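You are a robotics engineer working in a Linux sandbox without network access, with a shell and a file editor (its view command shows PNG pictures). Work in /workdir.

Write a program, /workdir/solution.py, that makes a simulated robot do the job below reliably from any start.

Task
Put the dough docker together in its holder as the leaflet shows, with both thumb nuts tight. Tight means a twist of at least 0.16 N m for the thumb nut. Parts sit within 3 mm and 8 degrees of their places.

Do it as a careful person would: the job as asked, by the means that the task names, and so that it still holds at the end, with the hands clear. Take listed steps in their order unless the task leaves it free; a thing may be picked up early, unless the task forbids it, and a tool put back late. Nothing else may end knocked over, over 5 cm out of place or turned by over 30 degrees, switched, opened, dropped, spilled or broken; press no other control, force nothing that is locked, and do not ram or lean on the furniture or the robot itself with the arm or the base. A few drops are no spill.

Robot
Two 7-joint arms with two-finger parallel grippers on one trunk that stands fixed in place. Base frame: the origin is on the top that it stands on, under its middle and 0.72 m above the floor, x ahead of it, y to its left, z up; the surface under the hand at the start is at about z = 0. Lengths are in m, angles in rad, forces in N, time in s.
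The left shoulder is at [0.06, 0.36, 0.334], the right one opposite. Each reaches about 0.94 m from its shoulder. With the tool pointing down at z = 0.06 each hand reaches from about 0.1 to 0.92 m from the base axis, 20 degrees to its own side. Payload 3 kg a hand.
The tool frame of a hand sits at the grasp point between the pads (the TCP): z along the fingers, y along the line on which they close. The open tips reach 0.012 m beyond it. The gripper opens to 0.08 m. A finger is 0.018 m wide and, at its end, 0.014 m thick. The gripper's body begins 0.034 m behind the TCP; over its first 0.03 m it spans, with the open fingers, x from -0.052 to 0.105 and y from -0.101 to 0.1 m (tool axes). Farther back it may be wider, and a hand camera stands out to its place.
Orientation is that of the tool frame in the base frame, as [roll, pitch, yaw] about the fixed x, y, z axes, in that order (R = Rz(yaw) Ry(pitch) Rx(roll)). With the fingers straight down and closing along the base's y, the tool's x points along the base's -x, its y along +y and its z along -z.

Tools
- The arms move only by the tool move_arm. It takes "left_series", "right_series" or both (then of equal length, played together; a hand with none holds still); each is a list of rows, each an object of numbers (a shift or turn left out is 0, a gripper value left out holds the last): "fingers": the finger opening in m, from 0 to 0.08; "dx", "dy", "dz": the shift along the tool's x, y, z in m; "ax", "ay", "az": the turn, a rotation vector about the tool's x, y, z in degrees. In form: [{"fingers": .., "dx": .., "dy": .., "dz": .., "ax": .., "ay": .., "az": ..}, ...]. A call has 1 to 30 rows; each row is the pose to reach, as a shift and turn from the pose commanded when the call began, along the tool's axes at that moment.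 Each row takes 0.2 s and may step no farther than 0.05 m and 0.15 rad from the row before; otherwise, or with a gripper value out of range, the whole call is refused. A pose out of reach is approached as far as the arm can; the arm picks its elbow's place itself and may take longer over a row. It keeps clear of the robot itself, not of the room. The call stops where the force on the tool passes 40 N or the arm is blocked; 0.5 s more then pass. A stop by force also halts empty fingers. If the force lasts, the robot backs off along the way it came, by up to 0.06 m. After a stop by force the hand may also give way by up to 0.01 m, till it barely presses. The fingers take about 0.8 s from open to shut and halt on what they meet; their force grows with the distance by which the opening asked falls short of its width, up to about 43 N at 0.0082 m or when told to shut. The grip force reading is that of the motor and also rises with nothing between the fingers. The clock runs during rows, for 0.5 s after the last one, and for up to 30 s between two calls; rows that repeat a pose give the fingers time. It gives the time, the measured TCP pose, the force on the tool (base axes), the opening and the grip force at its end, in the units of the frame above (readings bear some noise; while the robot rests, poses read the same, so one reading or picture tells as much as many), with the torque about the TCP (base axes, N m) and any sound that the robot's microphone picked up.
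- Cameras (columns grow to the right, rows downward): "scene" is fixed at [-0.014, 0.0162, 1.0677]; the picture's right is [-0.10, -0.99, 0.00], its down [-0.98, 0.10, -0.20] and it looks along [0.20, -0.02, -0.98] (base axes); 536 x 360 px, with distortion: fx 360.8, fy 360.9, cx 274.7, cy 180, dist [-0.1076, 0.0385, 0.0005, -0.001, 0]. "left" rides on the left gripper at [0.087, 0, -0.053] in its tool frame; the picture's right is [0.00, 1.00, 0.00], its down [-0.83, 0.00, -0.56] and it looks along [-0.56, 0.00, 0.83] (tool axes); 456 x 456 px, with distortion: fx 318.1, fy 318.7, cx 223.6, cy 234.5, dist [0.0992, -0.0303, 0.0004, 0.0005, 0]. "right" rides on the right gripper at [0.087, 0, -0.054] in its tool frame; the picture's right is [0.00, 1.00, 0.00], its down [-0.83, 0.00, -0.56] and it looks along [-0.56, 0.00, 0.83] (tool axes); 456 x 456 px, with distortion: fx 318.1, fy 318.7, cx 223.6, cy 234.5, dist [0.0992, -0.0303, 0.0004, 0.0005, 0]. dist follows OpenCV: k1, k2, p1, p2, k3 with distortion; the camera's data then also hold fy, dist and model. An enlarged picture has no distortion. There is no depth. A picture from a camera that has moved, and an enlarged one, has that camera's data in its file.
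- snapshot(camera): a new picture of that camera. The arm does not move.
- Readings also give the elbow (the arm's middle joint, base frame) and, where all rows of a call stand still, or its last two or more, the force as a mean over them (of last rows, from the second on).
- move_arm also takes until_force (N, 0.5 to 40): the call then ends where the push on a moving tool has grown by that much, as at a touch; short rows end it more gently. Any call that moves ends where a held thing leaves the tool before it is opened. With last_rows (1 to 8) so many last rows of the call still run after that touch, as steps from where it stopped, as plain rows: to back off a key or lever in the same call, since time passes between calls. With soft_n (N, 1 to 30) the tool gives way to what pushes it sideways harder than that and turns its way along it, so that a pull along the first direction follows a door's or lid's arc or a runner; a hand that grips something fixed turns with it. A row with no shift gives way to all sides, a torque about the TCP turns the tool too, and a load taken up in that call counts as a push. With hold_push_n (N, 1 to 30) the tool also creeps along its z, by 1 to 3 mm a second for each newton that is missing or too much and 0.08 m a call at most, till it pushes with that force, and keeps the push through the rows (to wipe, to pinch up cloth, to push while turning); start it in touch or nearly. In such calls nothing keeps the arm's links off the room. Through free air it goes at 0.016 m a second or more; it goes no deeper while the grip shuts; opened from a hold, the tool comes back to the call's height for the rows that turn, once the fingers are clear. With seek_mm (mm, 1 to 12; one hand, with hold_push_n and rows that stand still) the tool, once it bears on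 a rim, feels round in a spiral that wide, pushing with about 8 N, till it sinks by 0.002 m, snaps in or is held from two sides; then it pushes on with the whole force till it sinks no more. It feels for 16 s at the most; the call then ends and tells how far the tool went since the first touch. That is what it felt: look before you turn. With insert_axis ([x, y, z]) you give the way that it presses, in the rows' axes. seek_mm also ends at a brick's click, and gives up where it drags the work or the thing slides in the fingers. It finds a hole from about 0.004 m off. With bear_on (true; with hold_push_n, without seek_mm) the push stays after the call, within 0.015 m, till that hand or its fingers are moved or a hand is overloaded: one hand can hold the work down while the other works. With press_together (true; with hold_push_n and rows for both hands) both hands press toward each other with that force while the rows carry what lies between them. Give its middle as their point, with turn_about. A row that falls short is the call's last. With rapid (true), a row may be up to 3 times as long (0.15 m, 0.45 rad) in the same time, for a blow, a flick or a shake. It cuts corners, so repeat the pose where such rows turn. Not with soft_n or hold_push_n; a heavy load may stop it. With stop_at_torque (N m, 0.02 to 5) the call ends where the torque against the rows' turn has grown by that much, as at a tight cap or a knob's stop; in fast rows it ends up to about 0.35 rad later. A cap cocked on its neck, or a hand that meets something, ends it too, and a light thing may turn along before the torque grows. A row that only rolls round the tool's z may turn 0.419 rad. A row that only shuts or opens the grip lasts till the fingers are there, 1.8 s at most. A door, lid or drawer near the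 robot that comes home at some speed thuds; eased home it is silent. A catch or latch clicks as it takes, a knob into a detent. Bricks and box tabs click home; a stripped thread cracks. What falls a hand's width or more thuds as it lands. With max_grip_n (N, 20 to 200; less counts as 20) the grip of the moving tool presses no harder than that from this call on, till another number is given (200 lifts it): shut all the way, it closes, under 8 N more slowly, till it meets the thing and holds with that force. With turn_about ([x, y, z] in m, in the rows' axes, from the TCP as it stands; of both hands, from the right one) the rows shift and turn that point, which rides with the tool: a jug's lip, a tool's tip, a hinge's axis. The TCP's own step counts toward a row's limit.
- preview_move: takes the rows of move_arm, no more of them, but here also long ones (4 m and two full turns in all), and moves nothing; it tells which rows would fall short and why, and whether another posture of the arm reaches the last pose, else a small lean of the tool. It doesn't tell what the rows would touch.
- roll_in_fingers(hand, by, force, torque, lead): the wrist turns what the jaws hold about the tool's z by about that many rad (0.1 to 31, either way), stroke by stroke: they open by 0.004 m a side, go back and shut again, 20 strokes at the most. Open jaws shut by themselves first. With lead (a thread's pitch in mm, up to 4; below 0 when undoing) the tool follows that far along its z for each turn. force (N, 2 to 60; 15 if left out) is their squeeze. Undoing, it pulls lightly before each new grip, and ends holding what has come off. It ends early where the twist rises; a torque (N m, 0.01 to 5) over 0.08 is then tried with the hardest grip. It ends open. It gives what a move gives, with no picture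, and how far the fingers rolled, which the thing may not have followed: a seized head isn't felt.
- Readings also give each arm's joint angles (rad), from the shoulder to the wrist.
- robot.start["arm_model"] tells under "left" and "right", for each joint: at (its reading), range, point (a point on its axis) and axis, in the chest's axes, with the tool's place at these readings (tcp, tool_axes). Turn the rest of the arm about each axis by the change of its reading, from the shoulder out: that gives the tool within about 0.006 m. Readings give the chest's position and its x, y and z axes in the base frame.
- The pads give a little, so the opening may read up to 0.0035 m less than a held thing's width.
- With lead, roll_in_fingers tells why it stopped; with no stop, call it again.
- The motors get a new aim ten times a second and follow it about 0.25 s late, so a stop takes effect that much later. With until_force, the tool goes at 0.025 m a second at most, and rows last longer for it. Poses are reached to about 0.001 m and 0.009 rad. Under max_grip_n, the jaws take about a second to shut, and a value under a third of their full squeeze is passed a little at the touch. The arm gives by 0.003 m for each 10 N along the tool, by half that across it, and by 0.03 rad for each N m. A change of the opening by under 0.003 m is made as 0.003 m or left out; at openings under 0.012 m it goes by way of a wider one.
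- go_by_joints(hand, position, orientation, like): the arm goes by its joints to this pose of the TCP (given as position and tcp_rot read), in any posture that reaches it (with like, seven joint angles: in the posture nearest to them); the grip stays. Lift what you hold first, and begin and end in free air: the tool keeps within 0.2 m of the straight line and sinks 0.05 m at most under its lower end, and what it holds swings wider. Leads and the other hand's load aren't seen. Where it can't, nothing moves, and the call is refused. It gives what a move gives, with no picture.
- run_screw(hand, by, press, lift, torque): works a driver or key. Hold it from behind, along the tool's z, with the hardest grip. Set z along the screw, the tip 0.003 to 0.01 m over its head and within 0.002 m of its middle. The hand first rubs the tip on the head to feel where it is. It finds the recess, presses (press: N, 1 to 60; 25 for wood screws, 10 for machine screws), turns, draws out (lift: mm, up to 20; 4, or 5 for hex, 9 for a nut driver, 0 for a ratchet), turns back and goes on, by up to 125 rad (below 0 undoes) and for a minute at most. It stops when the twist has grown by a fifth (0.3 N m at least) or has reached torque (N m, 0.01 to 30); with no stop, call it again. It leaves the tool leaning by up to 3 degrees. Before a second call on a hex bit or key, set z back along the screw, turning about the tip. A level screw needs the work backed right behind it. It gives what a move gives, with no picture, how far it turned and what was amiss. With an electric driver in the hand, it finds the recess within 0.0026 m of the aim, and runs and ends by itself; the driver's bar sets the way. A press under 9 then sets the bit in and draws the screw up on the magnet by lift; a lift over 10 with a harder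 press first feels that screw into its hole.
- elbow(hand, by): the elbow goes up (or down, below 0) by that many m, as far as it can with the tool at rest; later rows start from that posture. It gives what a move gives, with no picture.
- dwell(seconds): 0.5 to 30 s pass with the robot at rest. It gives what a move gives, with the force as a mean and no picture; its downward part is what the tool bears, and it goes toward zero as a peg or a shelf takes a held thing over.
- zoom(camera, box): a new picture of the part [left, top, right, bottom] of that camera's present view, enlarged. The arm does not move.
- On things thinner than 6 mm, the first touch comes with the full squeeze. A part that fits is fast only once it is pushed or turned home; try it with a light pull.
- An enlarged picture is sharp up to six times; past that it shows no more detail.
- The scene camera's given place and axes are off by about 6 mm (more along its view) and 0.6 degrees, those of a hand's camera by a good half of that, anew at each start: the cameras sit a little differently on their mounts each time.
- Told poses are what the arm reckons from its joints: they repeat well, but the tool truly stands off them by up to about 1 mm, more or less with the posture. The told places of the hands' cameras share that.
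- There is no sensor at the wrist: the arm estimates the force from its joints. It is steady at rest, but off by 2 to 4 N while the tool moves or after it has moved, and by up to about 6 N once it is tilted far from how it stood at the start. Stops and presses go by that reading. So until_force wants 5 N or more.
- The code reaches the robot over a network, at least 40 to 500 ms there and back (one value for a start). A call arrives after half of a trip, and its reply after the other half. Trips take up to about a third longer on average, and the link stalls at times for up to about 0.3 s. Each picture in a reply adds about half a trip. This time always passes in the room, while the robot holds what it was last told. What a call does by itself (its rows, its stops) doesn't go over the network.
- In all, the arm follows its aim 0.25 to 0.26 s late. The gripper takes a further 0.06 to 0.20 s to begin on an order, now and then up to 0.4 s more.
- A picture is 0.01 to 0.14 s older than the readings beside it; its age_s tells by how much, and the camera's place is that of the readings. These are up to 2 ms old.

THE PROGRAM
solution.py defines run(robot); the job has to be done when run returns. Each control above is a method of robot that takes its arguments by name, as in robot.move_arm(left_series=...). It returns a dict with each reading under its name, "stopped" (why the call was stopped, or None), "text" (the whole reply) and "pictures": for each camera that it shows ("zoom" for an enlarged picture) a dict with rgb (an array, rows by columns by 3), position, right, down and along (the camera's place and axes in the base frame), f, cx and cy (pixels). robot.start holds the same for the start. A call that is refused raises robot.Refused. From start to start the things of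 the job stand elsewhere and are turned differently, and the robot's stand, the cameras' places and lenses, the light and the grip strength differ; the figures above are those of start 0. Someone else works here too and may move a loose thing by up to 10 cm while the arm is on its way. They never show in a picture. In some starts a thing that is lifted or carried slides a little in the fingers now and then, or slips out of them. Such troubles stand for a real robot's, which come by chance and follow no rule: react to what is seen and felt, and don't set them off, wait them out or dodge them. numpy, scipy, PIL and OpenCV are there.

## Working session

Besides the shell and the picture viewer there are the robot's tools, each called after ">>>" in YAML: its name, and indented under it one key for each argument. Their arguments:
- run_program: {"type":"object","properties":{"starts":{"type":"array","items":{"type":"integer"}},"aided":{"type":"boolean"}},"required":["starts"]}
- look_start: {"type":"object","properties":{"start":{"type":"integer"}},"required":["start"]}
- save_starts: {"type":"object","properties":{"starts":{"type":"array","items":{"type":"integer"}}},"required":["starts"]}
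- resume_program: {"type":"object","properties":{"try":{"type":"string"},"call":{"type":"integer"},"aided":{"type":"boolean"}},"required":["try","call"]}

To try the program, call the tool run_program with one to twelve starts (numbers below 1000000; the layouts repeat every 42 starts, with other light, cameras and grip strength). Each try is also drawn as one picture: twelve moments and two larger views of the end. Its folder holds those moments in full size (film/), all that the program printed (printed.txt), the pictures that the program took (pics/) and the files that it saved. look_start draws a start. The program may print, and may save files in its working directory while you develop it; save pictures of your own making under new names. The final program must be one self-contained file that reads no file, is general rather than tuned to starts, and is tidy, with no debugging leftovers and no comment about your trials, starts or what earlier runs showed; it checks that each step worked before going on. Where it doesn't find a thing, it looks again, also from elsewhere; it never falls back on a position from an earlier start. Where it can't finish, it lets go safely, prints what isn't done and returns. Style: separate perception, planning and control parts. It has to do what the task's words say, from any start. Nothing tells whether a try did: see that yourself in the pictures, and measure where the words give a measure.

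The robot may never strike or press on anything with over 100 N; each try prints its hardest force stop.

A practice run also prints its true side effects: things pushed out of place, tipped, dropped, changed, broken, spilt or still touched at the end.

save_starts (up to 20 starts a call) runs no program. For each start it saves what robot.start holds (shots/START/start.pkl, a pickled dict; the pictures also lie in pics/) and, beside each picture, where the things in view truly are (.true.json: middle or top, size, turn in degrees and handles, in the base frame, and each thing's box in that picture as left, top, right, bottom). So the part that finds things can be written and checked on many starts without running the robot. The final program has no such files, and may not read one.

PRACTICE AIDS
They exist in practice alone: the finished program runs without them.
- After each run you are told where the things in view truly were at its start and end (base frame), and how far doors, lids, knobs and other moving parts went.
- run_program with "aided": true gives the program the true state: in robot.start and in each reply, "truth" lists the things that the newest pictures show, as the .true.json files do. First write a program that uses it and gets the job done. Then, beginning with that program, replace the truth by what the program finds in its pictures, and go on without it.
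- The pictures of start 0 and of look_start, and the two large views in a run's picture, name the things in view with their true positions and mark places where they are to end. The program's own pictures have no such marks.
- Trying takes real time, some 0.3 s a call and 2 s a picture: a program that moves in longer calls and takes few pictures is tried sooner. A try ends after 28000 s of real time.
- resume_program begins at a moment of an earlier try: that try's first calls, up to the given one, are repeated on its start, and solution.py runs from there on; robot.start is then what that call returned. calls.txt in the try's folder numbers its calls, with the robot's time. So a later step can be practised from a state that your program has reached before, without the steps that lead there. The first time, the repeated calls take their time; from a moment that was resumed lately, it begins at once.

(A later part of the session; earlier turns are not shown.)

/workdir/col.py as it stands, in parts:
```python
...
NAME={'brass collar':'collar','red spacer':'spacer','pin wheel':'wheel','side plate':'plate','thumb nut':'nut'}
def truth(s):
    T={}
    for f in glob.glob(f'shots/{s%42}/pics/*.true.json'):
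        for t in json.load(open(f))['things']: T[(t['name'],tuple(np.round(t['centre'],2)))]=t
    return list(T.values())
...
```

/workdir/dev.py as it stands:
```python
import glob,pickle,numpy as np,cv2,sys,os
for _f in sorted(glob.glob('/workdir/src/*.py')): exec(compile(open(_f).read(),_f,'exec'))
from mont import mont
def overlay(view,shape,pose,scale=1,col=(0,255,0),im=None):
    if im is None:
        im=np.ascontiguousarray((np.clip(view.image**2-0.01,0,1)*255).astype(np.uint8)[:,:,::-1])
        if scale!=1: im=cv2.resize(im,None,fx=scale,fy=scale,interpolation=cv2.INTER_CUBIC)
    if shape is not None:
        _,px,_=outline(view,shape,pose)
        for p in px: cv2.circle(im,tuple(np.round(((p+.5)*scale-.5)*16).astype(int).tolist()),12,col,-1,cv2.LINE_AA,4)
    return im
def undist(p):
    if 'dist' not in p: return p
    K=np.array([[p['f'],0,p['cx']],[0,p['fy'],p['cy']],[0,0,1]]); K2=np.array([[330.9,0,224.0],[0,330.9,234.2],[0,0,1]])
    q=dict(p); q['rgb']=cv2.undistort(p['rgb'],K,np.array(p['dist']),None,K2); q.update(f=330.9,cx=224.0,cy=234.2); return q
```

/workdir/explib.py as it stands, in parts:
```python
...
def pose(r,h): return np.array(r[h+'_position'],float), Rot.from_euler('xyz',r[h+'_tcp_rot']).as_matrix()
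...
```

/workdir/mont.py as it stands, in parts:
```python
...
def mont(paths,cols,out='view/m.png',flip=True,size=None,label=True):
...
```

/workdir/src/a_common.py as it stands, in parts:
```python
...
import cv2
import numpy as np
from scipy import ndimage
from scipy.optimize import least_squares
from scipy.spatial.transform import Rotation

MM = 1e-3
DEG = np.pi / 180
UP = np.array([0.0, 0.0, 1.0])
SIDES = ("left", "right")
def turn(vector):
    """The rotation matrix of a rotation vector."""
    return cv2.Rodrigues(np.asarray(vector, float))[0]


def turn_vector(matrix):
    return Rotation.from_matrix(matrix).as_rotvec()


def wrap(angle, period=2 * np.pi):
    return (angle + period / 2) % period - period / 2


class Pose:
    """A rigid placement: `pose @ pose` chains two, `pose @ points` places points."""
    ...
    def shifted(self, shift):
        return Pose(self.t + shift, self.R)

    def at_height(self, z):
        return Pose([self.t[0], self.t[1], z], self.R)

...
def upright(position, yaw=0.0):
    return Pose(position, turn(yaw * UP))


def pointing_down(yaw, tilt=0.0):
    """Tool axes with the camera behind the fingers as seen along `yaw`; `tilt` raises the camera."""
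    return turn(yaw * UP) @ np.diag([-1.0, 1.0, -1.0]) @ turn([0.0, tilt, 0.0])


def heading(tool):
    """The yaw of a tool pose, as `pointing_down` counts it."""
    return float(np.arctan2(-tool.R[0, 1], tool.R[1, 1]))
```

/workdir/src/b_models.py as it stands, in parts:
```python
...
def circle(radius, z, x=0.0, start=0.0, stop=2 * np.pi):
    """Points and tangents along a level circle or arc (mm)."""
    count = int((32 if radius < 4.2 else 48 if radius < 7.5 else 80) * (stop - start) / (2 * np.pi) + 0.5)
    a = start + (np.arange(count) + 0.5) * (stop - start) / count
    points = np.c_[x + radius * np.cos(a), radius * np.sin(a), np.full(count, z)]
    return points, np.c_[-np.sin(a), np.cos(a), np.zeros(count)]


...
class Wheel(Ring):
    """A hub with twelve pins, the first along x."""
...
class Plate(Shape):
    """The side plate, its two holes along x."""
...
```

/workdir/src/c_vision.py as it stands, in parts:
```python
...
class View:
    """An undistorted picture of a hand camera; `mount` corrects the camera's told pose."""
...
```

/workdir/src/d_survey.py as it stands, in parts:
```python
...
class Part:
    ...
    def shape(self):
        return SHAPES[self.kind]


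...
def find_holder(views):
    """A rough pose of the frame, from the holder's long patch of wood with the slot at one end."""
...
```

View /workdir/view/m.png

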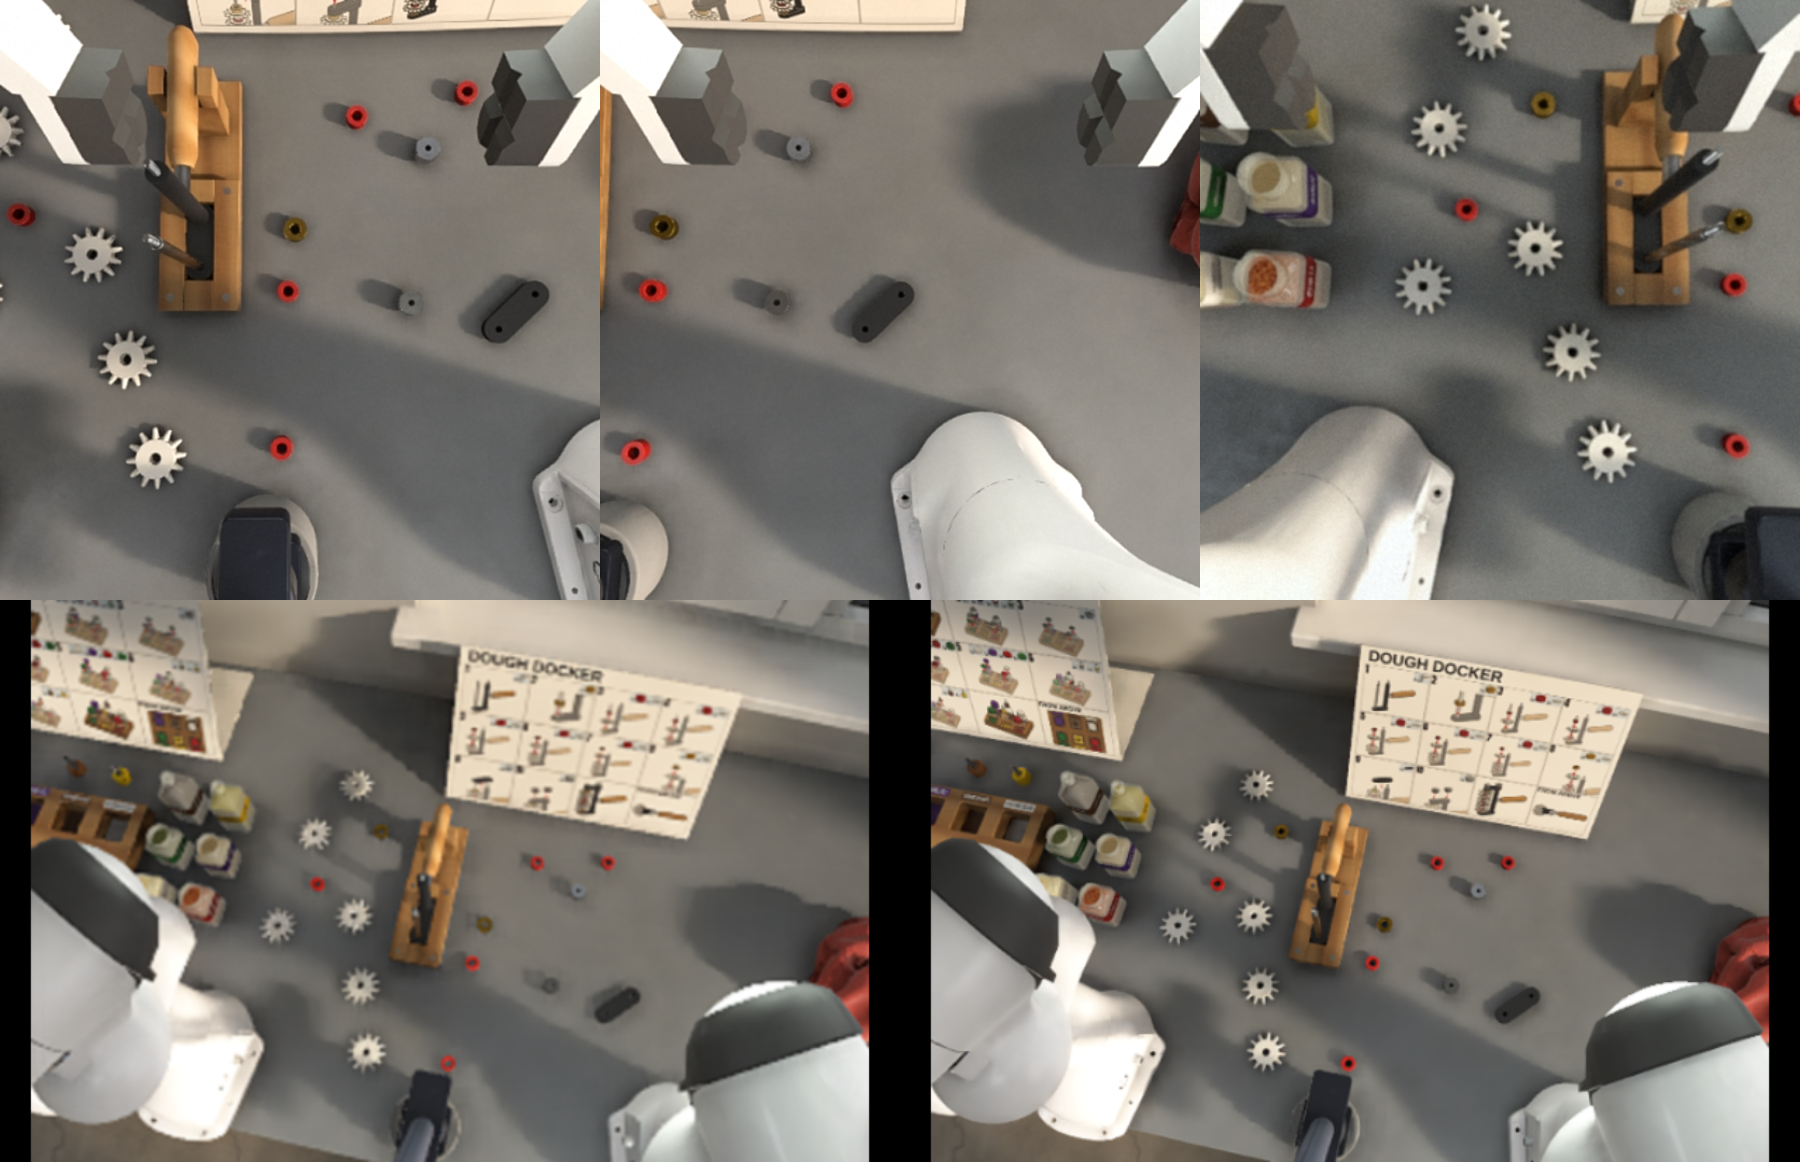

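```bash
cd /workdir && python3 - <<'EOF'
from col import *
o=[]
for s in range(46):
    st=pickle.load(open(f'shots/{s}/start.pkl','rb')); p=st['pictures']['scene']
    o.append((p['position'][2],s,np.round(p['position'],2),np.round(p['along'],2)))
o.sort(key=lambda a:a[0])
for a in o[:8]: print(a)
far=sorted(o,key=lambda a:-np.hypot(*a[2][:2]))[:6]
print(far)
mont([f'shots/{a[1]}/pics/000_scene.png' for a in far],3,flip=False,size=620)
st=pickle.load(open(f'shots/0/start.pkl','rb'))
for h in SIDES:
    m=st['arm_model'][h]; print(h,m.keys()); print(np.round(m['point'],3)); print(np.round(m['range'],2).tolist(),np.round(m['axis'],2).tolist())
print(st['text'][:1500])
EOF
```

```text
(np.float64(0.3784), 4, array([0.08, 0.86, 0.38]), array([ 0.23, -0.95, -0.23]))
(np.float64(0.4178), 33, array([ 0.16, -0.94,  0.42]), array([ 0.25,  0.92, -0.3 ]))
(np.float64(0.4379), 12, array([ 0.09, -0.85,  0.44]), array([ 0.33,  0.9 , -0.29]))
(np.float64(0.4397), 34, array([ 0.13, -0.99,  0.44]), array([ 0.29,  0.91, -0.29]))
(np.float64(0.4422), 39, array([ 0.11, -0.96,  0.44]), array([ 0.3 ,  0.9 , -0.31]))
(np.float64(0.448), 32, array([ 0.04, -0.96,  0.45]), array([ 0.47,  0.83, -0.3 ]))
(np.float64(0.4591), 11, array([ 0.15, -0.93,  0.46]), array([ 0.14,  0.93, -0.34]))
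(np.float64(0.4678), 44, array([ 0.14, -0.83,  0.47]), array([ 0.27,  0.89, -0.36]))
[(np.float64(0.5711), 15, array([-0.22, -1.34,  0.57]), array([ 0.35,  0.89, -0.31])), (np.float64(0.6516), 24, array([ 0.08, -1.29,  0.65]), array([ 0.16,  0.91, -0.39])), (np.float64(0.4397), 34, array([ 0.13, -0.99,  0.44]), array([ 0.29,  0.91, -0.29])), (np.float64(0.4422), 39, array([ 0.11, -0.96,  0.44]), array([ 0.3 ,  0.9 , -0.31])), (np.float64(0.448), 32, array([ 0.04, -0.96,  0.45]), array([ 0.47,  0.83, -0.3 ])), (np.float64(0.4178), 33, array([ 0.16, -0.94,  0.42]), array([ 0.25,  0.92, -0.3 ]))]
left dict_keys(['at', 'range', 'point', 'axis', 'slides', 'tcp', 'tool_axes'])
[[0.06  0.36  0.   ]
 [0.06  0.36  0.   ]
 [0.096 0.353 0.314]
 [0.175 0.332 0.304]
 [0.545 0.229 0.22 ]
 [0.545 0.229 0.22 ]
 [0.63  0.206 0.113]]
[[-2.86, 2.86], [-1.73, 1.73], [-2.86, 2.86], [0.1, 3.04], [-2.86, 2.86], [-0.58, 3.12], [-3.65, 2.08]] [[0.0, 0.0, -1.0], [0.18, 0.98, 0.0], [-0.12, 0.02, -0.99], [0.26, 0.96, -0.01], [-0.88, 0.24, 0.41], [0.27, 0.96, 0.0], [0.0, -0.0, 1.0]]
right dict_keys(['at', 'range', 'point', 'axis', 'slides', 'tcp', 'tool_axes'])
[[ 0.06  -0.36   0.   ]
 [ 0.06  -0.36   0.   ]
 [ 0.05  -0.362  0.316]
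 [ 0.128 -0.335  0.319]
 [ 0.475 -0.212  0.182]
 [ 0.475 -0.212  0.182]
 [ 0.558 -0.183  0.075]]
[[-2.86, 2.86], [-1.73, 1.73], [-2.86, 2.86], [0.1, 3.04], [-2.86, 2.86], [-0.58, 3.12], [-3.65, 2.08]] [[0.0, 0.0, 1.0], [-0.24, 0.97, 0.0], [-0.03, -0.01, 1.0], [-0.33, 0.94, -0.0], [0.8, 0.28, -0.54], [-0.33, 0.94, 0.0], [0.0, 0.0, -1.0]]
time_s: 0.0
left_position: [0.6297, 0.2061, 0.3469]
left_tcp_rot: [-3.141, -0.002, -3.14]
left_wrist_force: [0.0, 0.0, 0.0]
left_moment: [0.0, 0.0, 0.0]
left_grip_width: 0.0799
left_grip_force: 0.0
left_joint angles: [0.185, 0.117, 0.084, 1.881, -0.01, 1.145, 0.274]
left_elbow: [0.1751, 0.3322, 0.6379]
right_position: [0.558, -0.1824, 0.3089]
right_tcp_rot: [3.141, 0.0, 3.142]
right_wrist_force: [0.0, 0.0, 0.0]
right_moment: [0.0, 0.0, 0.0]
right_grip_width: 0.0799
right_grip_force: 0.1
right_joint angles: [0.239, -0.033, 0.103, 2.171, 0.003, 1.004, 0.339]
right_elbow: [0.128, -0.335, 0.6529]
chest position: [-0.0001, 0.0, 0.334]
chest axes: [[1.0, 0.0004, 0.0], [-0.0004, 1.0, 0.0], [0.0, 0.0, 1.0]]
```

View /workdir/view/m.png

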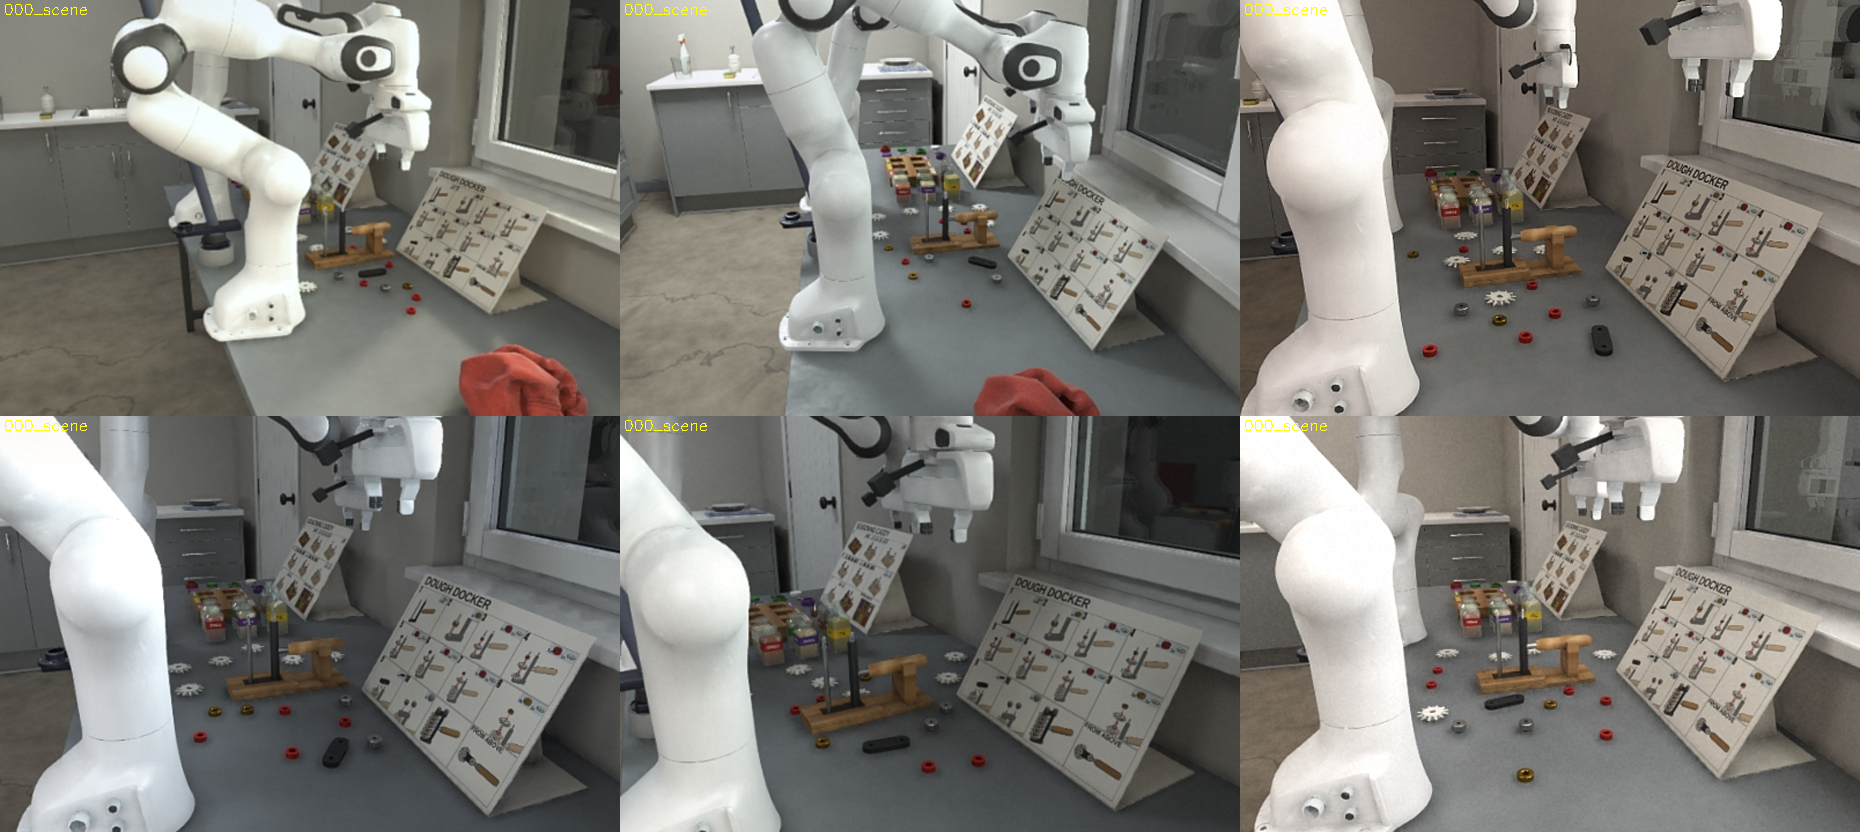

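```bash
cd /workdir && cat > src/e_plan.py <<'EOF'


# ======================================================================================
# Planning: the arms, the room they have, and the choice of a grasp
# ======================================================================================

class ArmModel:
    """The kinematics of one arm, for many postures at once."""
    EASY = np.array([0.0, 0.2, 0.0, 2.2, 0.0, 0.8, -0.6])

    def __init__(self, start, side):
        model = start["arm_model"][side]
        chest = Pose(start["chest position"], np.transpose(start["chest axes"]))
        self.rest, self.limits = np.array(model["at"]), np.array(model["range"]).T
        self.points = chest @ model["point"]
        self.axes = np.array([axis / np.linalg.norm(axis) for axis in np.array(model["axis"]) @ chest.R.T])
        self.tool = chest @ Pose(model["tcp"], Rotation.from_matrix(np.transpose(model["tool_axes"])).as_matrix())

    def forward(self, angles):
        """The tool's positions and axes, and each joint's point and axis."""
        R, t = np.tile(np.eye(3), (len(angles), 1, 1)), np.zeros((len(angles), 3))
        points, axes = [], []
        for point, axis, change in zip(self.points, self.axes, (angles - self.rest).T):
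            points.append(R @ point + t)
            axes.append(R @ axis)
            R = R @ Rotation.from_rotvec(np.outer(change, axis)).as_matrix()
            t = points[-1] - R @ point
        return R @ self.tool.t + t, R @ self.tool.R, np.stack(points, 1), np.stack(axes, 1)

    def facing(self, poses):
        """Easy postures that face the poses and have the wrist rolled for them."""
        angles = np.tile(self.EASY, (len(poses), 1))
        ahead = np.array([pose.t for pose in poses]) - self.points[0]
        angles[:, 0] = np.arctan2(ahead[:, 1], ahead[:, 0]) * self.axes[0, 2]
        _, R, _, axes = self.forward(angles)
        roll = np.array([heading(pose) - heading(Pose(R=now)) for pose, now in zip(poses, R)]) * np.sign(axes[:, 6, 2])
        middle = self.limits[:, 6].mean()
        angles[:, 6] = np.clip(middle + wrap(angles[:, 6] + roll - middle), *self.limits[:, 6])
        return angles

    def solve(self, poses, seeds=None):
        """Joint angles for the poses, and how far they stay from their stops (below 0: out of reach)."""
        seeds = self.facing(poses) if seeds is None else np.broadcast_to(seeds, (len(poses), 7))
        goal_t, goal_R = np.array([pose.t for pose in poses]), np.array([pose.R for pose in poses])
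        angles = seeds.copy()
        for count in range(50):
            t, R, points, axes = self.forward(angles)
            error = np.c_[goal_t - t, 0.3 * turn_vector(goal_R @ R.transpose(0, 2, 1))]
            jacobian = np.concatenate([np.cross(axes, t[:, None] - points), 0.3 * axes], axis=2).transpose(0, 2, 1)
            inverse = np.linalg.solve(jacobian @ jacobian.transpose(0, 2, 1) + 1e-4 * np.eye(6), jacobian).transpose(0, 2, 1)
            wish = 0.5 * (np.clip(angles, self.limits[0] + 0.4, self.limits[1] - 0.4) - angles) + 0.04 * (seeds - angles)
            wish *= count < 42
            step = wish + np.einsum("nij,nj->ni", inverse, error - np.einsum("nij,nj->ni", jacobian, wish))
            angles = np.clip(angles + step / np.maximum(1, np.abs(step).max(axis=1, keepdims=True) / 0.3), *self.limits)
        margin = np.minimum(angles - self.limits[0], self.limits[1] - angles).min(axis=1)
        return angles, np.where(np.linalg.norm(error, axis=1) < MM, margin, -1.0)

    def forearm(self, angles):
        """Balls (centres, radii) that cover the arm from the elbow to the wrist."""
        _, R, points, axes = self.forward(angles)
        elbow, wrist, side = points[:, 3], points[:, 4], points[:, 4] - 0.075 * axes[:, 5]
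        knuckle = points[:, 6] - 0.107 * R[:, :, 2]
        centres = [elbow, 0.7 * elbow + 0.3 * wrist, 0.45 * elbow + 0.55 * wrist, 0.25 * elbow + 0.75 * side,
                   side, wrist, (wrist + knuckle) / 2, knuckle]
        return np.stack(centres, 1), np.array([0.11, 0.08, 0.07, 0.055, 0.056, 0.056, 0.056, 0.056])

    def whole(self, angles):
        """Balls that cover the arm in one posture from its shoulder to its hand."""
        t, _, points, axes = (found[0] for found in self.forward(angles[None]))
        centres, radii = self.forearm(angles[None])
        shoulder = [points[1] + s * out * axes[1] - drop * UP for s in (-1, 1) for out, drop in ((0.07, 0), (0.035, 0.08))]
        upper = [points[1] + share * (points[3] - points[1]) for share in (0.3, 0.6)]
        return np.vstack([centres[0], shoulder, upper, (t + points[6]) / 2]), np.r_[radii, [0.06] * 4, 0.08, 0.08, 0.12]


def lattice(xs, ys, zs, step=0.011):
    """Points on the level layers `zs` of a box."""
    spans = (np.linspace(low, high, int(np.ceil((high - low) / step)) + 1) for low, high in (xs, ys))
    return np.stack(np.meshgrid(*spans, zs), axis=-1).reshape(-1, 3)


FINGER_TIP = 0.012
HAND_BODY = np.vstack([lattice((-0.022, 0.022), (-0.101, 0.101), (-0.034, -0.08)),
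                       lattice((-0.03, 0.03), (-0.095, 0.095), (-0.115,), 0.02),
                       lattice((-0.052, -0.03), (-0.016, 0.016), (-0.042, -0.08)),
                       lattice((0.075, 0.098), (-0.013, 0.013), (-0.047,)),
                       lattice((0.03, 0.111), (-0.013, 0.013), (-0.067,), 0.014),
                       circle(45, -105)[0][::3] * MM, circle(45, -150)[0][::3] * MM])


def finger_points(opening):
    one = np.vstack([lattice((-0.009, 0.009), (0, 0.014), (FINGER_TIP, 0.002), 0.007),
                     lattice((-0.011, 0.011), (0, 0.026), (-0.014,), 0.013)]) + (0, opening / 2, 0)
    return np.vstack([one, one * (1, -1, 1)])


@dataclass
class Block:
    """A box with rounded corners that stands on the top."""
    pose: Pose
    half: tuple
    radius: float
    top: float

    def distance(self, points):
        local = np.abs((points[..., :2] - self.pose.t[:2]) @ turn(self.pose.yaw * UP)[:2, :2])
        beside = np.linalg.norm(np.maximum(local - self.half, 0), axis=-1) - self.radius
        above = points[..., 2] - self.top
        return np.hypot(np.maximum(beside, 0), np.maximum(above, 0)) + np.minimum(np.maximum(beside, above), 0)


def block_of(part):
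    reach = (Wheel.REACH if part.kind == "wheel" else part.shape.radius) * MM
    return Block(part.pose, (Plate.half * MM * (part.kind == "plate"), 0.0), reach, part.pose.t[2])


def holder_blocks(frame, stack_top):
    """The holder with its rails and handle rest, and the frame with what is on its axle."""
    def block(back, front, half, radius, top):
        return Block(frame @ Pose([(back + front) / 2, 0, 0]), ((front - back) / 2, half), radius, top)

    tip, span = frame.t[2], STUD_SPAN * MM
    return [block(*HOLDER[0], HOLDER[1], 0, 0.011), block(HOLDER[0][0], 0.09, HOLDER[1], 0, 0.022),
            block(0.139, 0.164, 0.027, 0, 0.092), block(span, 0.19, 0, 0.016, 0.098),
            block(0, 0, 0, 0.005, tip), block(span, span, 0, 0.009, tip),
            block(0, 0, 0, Wheel.REACH * MM, min(stack_top, tip - 0.029)),
            block(0, span, 0, 0.014, stack_top * (stack_top > tip - 0.015))]


def robot_blocks(models):
    """The trunk's foot and bracket, its pole, and the columns under the shoulders."""
    columns = [Block(Pose(model.points[0]), (0, 0), radius, top)
               for model in models for radius, top in ((0.076, 0.07), (0.06, 0.33))]
    return columns + [Block(Pose(), (0, 0), 0.054, 0.055), Block(Pose([-0.03, 0, 0]), (0.078, 0.026), 0, 0.112),
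                      Block(Pose([-0.07, 0, 0]), (0.04, 0), 0.022, 1.0)]


def columns_under(points, known, step=6 * MM):
    """Fills the space under raised points, leaving out specks and the blocks that are known anyway."""
    points = points[np.min([block.distance(points) for block in known], axis=0) > 0.02]
    cells, counts = np.unique(np.round(points / step), axis=0, return_counts=True)
    tree = cKDTree(cells)
    cells = cells[np.array([counts[near].sum() for near in tree.query_ball_point(cells, 2.5)]) >= 45]
    filled = [cell - (0, 0, drop) for cell in cells for drop in range(int(cell[2]))]
    return np.unique(np.reshape(filled + [(0, 0, -1000)], (-1, 3)), axis=0) * step


class Room:
    """What the hands must keep clear of."""
    FAR = 0.06

    def __init__(self, blocks, columns, balls):
        self.blocks, self.columns, self.balls = blocks, columns, balls

    def distance(self, points):
        flat = points.reshape(-1, 3)
        nearest = np.minimum(self.columns.query(flat, distance_upper_bound=2 * self.FAR)[0] - 3 * MM, 2 * self.FAR)
        middle = flat.mean(axis=0)
        reach = np.linalg.norm(flat - middle, axis=1).max() + 2 * self.FAR
        for block in self.blocks:
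            if block.distance(middle) < reach:
                nearest = np.minimum(nearest, block.distance(flat))
        for centre, radius in zip(*self.balls):
            if np.linalg.norm(centre - middle) - radius < reach:
                nearest = np.minimum(nearest, np.linalg.norm(flat - centre, axis=1) - radius)
        return nearest.reshape(points.shape[:-1])

    def around(self, poses, points):
        """For each tool pose, the least room around points that ride with the tool."""
        return self.distance(np.array([pose @ points for pose in poses])).min(axis=1)

    def around_arm(self, model, angles):
        centres, radii = model.forearm(angles)
        return (self.distance(centres[:, 2:]) - radii[2:]).min(axis=1)


TRAVEL_HEIGHT = 0.30
WIDTHS = {"collar": 0.025, "spacer": 0.022, "wheel": 0.057, "plate": 0.028, "nut": 0.026}
SPARE_OPENING = 0.012


@dataclass
class Grasp:
    side: str
    pose: Pose
    tilt: float
    angles: np.ndarray
    cost: float


def grasp_pose(part, yaw, tilt):
    """The tool's pose for taking a part that lies flat, with the fingertips just off the top."""
    R = pointing_down(yaw, tilt)
    floor = 0.005 if part.kind == "nut" else 0.0015
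    height = floor + FINGER_TIP * np.cos(tilt) + 0.009 * abs(np.sin(tilt))
    return Pose(part.pose.t - 0.008 * R[:, 2], R).at_height(height)


def grasp_yaws(part):
    """A wheel is taken by two pins on each side, and the plate across its width."""
    if part.kind == "wheel":
        return part.pose.yaw + (np.arange(12) + 0.5) * Wheel.PITCH
    if part.kind == "plate":
        return part.pose.yaw + np.arange(2) * np.pi
    return np.arange(24) * np.pi / 12


def backed_off(pose, height):
    """The pose drawn back along the fingers until it is at this height."""
    return pose.shifted(pose.R[:, 2] * (height - pose.t[2]) / pose.R[2, 2])


def rate_grasps(side, model, room, poses, tilts, opening):
    """The grasps among these that the arm reaches with room to spare, each with a cost."""
    fingers = room.around(poses, finger_points(opening))
    body = np.min([room.around([backed_off(pose, pose.t[2] + rise) for pose in poses], HAND_BODY)
                   for rise in (0, 0.15, 0.28)], axis=0)
    free = np.flatnonzero((fingers > 1 * MM) & (body > 3 * MM))
    if not len(free):
        return []
    poses = [poses[i] for i in free]
    low, low_margin = model.solve(poses)
    high, high_margin = model.solve([backed_off(pose, TRAVEL_HEIGHT) for pose in poses], low)
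    margin = np.minimum(low_margin, high_margin)
    arm = np.minimum(room.around_arm(model, low), room.around_arm(model, high))
    costs = (shortfall(fingers[free], 0.008) + 2 * shortfall(body[free], 0.025) + 2 * shortfall(arm, 0.03)
             + 1.5 * shortfall(margin, 0.35) + 0.06 * np.abs(wrap(np.array([heading(pose) for pose in poses]))))
    return [Grasp(side, pose, tilts[i], angles, cost) for pose, i, angles, cost, ok
            in zip(poses, free, high, costs, (margin > 0.04) & (arm > 0)) if ok]


def shortfall(have, want):
    return np.maximum(0, 1 - have / want) ** 2


def plan_grasps(part, models, rooms):
    """Ways to take a part, the best first. A tilted hand is a last resort, for cramped places."""
    grasps = []
    for tilts, extra in (((0.0,), 0.0), (np.array([-20, -10, 15, 30]) * DEG, 0.9)):
        if not any(grasp.cost < extra for grasp in grasps):
            options = [(yaw, tilt) for yaw in grasp_yaws(part) for tilt in tilts]
            poses = [grasp_pose(part, *option) for option in options]
            for side in rooms:
                for grasp in rate_grasps(side, models[side], rooms[side], poses, [tilt for _, tilt in options],
                                         WIDTHS[part.kind] + SPARE_OPENING):
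                    grasp.cost += extra + 0.3 * abs(grasp.tilt)
                    grasps.append(grasp)
    return sorted(grasps, key=lambda grasp: grasp.cost)
EOF
sed -i 's/^from scipy import ndimage$//; s/^from scipy.spatial.transform import Rotation/from scipy.spatial import cKDTree\nfrom scipy.spatial.transform import Rotation/' src/a_common.py && python3 - <<'EOF'
s=open('/workdir/src/a_common.py').read().replace("import numpy as np\n\nfrom","import numpy as np\nfrom")
open('/workdir/src/a_common.py','w').write(s)
EOF
cat > t4.py <<'EOF'
from col import *
import time
PARK={'left':Pose([0.06,0.72,0.5],pointing_down(90*DEG)),'right':Pose([0.06,-0.72,0.5],pointing_down(-90*DEG))}
def scene(s):
    st=pickle.load(open(f'shots/{s}/start.pkl','rb')); T=truth(s)
    models={h:ArmModel(st,h) for h in SIDES}
    parts=[Part(NAME[t['name']],upright(np.array(t['centre'][:2]+[SHAPES[NAME[t['name']]].height*MM]),(t['yaw']-90*(t['name']=='side plate'))*DEG),1) for t in T if t['name'] in NAME]
    f=find_holder([View(undist(p),Pose()) for p in st['pictures'].values() if 'dist' in p and p['rgb'].shape[0]==456]) if 0 else None
    leaf=[t for t in T if 'docker leaflet' in t['name']]
    return st,T,models,parts,leaf
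FR=pickle.load(open('frames.pkl','rb')) if os.path.exists('frames.pkl') else {}
if __name__=='__main__':
  for s in range(42):
    st,T,models,parts,leaf=scene(s)
    v=View(undist(st['pictures']['scene']) if 0 else st['pictures']['scene'],Pose())
    print(s,[(t['name'][:8],t['centre'],t['yaw']) for t in T if t['name'] not in NAME and 'vinegar' not in t['name']])
EOF
python3 t4.py
```

```text
0 []
1 []
2 []
3 []
4 [('docker l', [0.612, -0.245, 0.12], -93.0), ('oil crue', [0.425, 0.32, 0.063], -85.0), ('docker f', [0.374, -0.03, 0.086], -90.0)]
5 []
6 []
7 []
8 []
9 []
10 []
11 []
12 []
13 []
14 []
15 [('docker f', [0.374, -0.13, 0.086], -90.0), ('docker l', [0.599, -0.338, 0.12], -90.0)]
16 []
17 []
18 []
19 []
20 []
21 [('docker l', [0.526, -0.274, 0.12], -86.0), ('oil crue', [0.375, 0.37, 0.063], -85.0)]
22 []
23 []
24 [('docker l', [0.593, -0.331, 0.12], -84.0), ('docker f', [0.374, -0.03, 0.086], -90.0)]
25 []
26 []
27 [('docker f', [0.374, -0.03, 0.086], -90.0)]
28 []
29 []
30 [('docker l', [0.618, -0.258, 0.12], -88.0)]
31 []
32 [('oil crue', [0.425, 0.22, 0.063], -85.0)]
33 []
34 []
35 []
36 [('oil crue', [0.425, 0.32, 0.063], -85.0), ('docker l', [0.615, -0.287, 0.12], -89.0), ('docker f', [0.374, -0.03, 0.086], -90.0)]
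37 []
38 []
39 []
40 [('docker l', [0.627, -0.151, 0.12], -90.0)]
41 []
```

```bash
cd /workdir && cat > t4.py <<'EOF'
from col import *
import time,dev
PARK={'left':Pose([0.06,0.72,0.5],pointing_down(90*DEG)),'right':Pose([0.06,-0.72,0.5],pointing_down(-90*DEG))}
def undist2(p):
    K=np.array([[p['f'],0,p['cx']],[0,p['fy'],p['cy']],[0,0,1]])
    q=dict(p); q['rgb']=cv2.undistort(p['rgb'],K,np.array(p['dist'])); return q
FR=pickle.load(open('frames.pkl','rb')) if os.path.exists('frames.pkl') else {}
def scene(s):
    st=pickle.load(open(f'shots/{s}/start.pkl','rb')); T=truth(s)
    models={h:ArmModel(st,h) for h in SIDES}
    parts=[Part(NAME[t['name']],upright(np.array(t['centre'][:2]+[SHAPES[NAME[t['name']]].height*MM]),(t['yaw']-90*(t['name']=='side plate'))*DEG),1) for t in T if t['name'] in NAME]
    if s not in FR:
        f=[t for t in T if t['name']=='docker frame']
        if f: FR[s]=np.array(f[0]['centre'][:2])-[0.0936,0]
        else:
            old=dev.past_fingers; dev.past_fingers=lambda v: np.ones(v.image.shape[:2],bool)
            f=find_holder([View(undist2(st['pictures']['scene']),Pose())]); dev.past_fingers=old
            print(s,np.round(f.pose.t,3),round(f.pose.yaw/DEG),round(f.score,2),np.round(st['pictures']['scene']['position'],2))
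            FR[s]=np.round((f.pose.t[:2]-[0.23,0.02])/0.05)*0.05+[0.23,0.02]
        pickle.dump(FR,open('frames.pkl','wb'))
    return st,T,models,parts,upright([*FR[s],0.164])
if __name__=='__main__':
  for s in range(42): scene(s)
EOF
python3 t4.py
```

```text
0 [0.244 0.016 0.164] 0 0.78 [-0.01  0.02  1.07]
1 [0.284 0.076 0.164] 0 0.77 [0.07 0.06 1.08]
2 [0.28  0.076 0.164] 0 0.75 [-0.06  0.06  1.4 ]
3 [0.236 0.04  0.164] 0 0.73 [-0.11 -0.1   1.06]
5 [0.28  0.072 0.164] 0 0.77 [ 0.09 -0.03  1.07]
6 [0.268 0.076 0.164] 0 0.76 [-0.01  0.01  1.07]
7 [ 0.28  -0.044  0.164] 0 0.71 [-0.03  0.11  1.09]
8 [ 0.28  -0.02   0.164] 0 0.76 [ 0.03 -0.13  1.15]
9 [0.22  0.024 0.164] 0 0.8 [-0.04 -0.07  1.07]
10 [ 0.284 -0.032  0.164] 0 0.76 [-0.08 -0.07  1.12]
11 [ 0.272 -0.008  0.164] -12 0.52 [ 0.15 -0.93  0.46]
12 [0.352 0.248 0.164] 0 0.5 [ 0.09 -0.85  0.44]
13 [0.284 0.076 0.164] -15 0.52 [ 0.12 -0.87  0.5 ]
14 [ 0.28  -0.02   0.164] 0 0.77 [-0.03 -0.09  1.1 ]
16 [ 0.22  -0.076  0.164] 0 0.8 [-0.01 -0.08  1.13]
17 [0.292 0.084 0.164] 0 0.76 [-0.12  0.08  1.43]
18 [0.28  0.084 0.164] 0 0.7 [ 0.03 -0.03  1.05]
19 [0.284 0.076 0.164] 0 0.75 [-0.05 -0.05  1.01]
20 [ 0.224 -0.076  0.164] 0 0.75 [-0.06  0.    1.04]
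21 [0.224 0.012 0.164] 3 0.52 [-0.38  0.53  0.52]
22 [ 0.268 -0.032  0.164] 0 0.76 [-0.08 -0.04  1.07]
23 [ 0.288 -0.04   0.164] 0 0.75 [ 0.06 -0.05  1.04]
25 [0.292 0.076 0.164] 0 0.8 [-0.01  0.09  1.05]
26 [ 0.272 -0.032  0.164] 0 0.77 [ 0.03 -0.04  1.1 ]
28 [ 0.288 -0.024  0.164] -9 0.52 [ 0.14 -0.93  0.55]
29 [0.28  0.072 0.164] 0 0.78 [-0.04  0.13  1.1 ]
30 [ 0.284 -0.008  0.164] -9 0.55 [ 0.2  -0.92  0.53]
31 [ 0.276 -0.02   0.164] -6 0.65 [ 0.18 -0.8   0.83]
32 [ 0.264 -0.128  0.164] -12 0.52 [ 0.04 -0.96  0.45]
33 [0.596 0.124 0.164] 180 0.5 [ 0.16 -0.94  0.42]
34 [0.604 0.132 0.164] 177 0.48 [ 0.13 -0.99  0.44]
35 [ 0.276 -0.028  0.164] 0 0.69 [-0.17  0.01  1.42]
37 [ 0.264 -0.012  0.164] 0 0.76 [-0.16 -0.09  1.4 ]
38 [ 0.272 -0.016  0.164] -12 0.51 [ 0.15 -0.93  0.56]
39 [ 0.268 -0.024  0.164] -15 0.51 [ 0.11 -0.96  0.44]
40 [0.284 0.076 0.164] -15 0.5 [ 0.09 -0.84  0.53]
41 [0.28  0.072 0.164] 0 0.78 [0.04 0.09 1.13]
```

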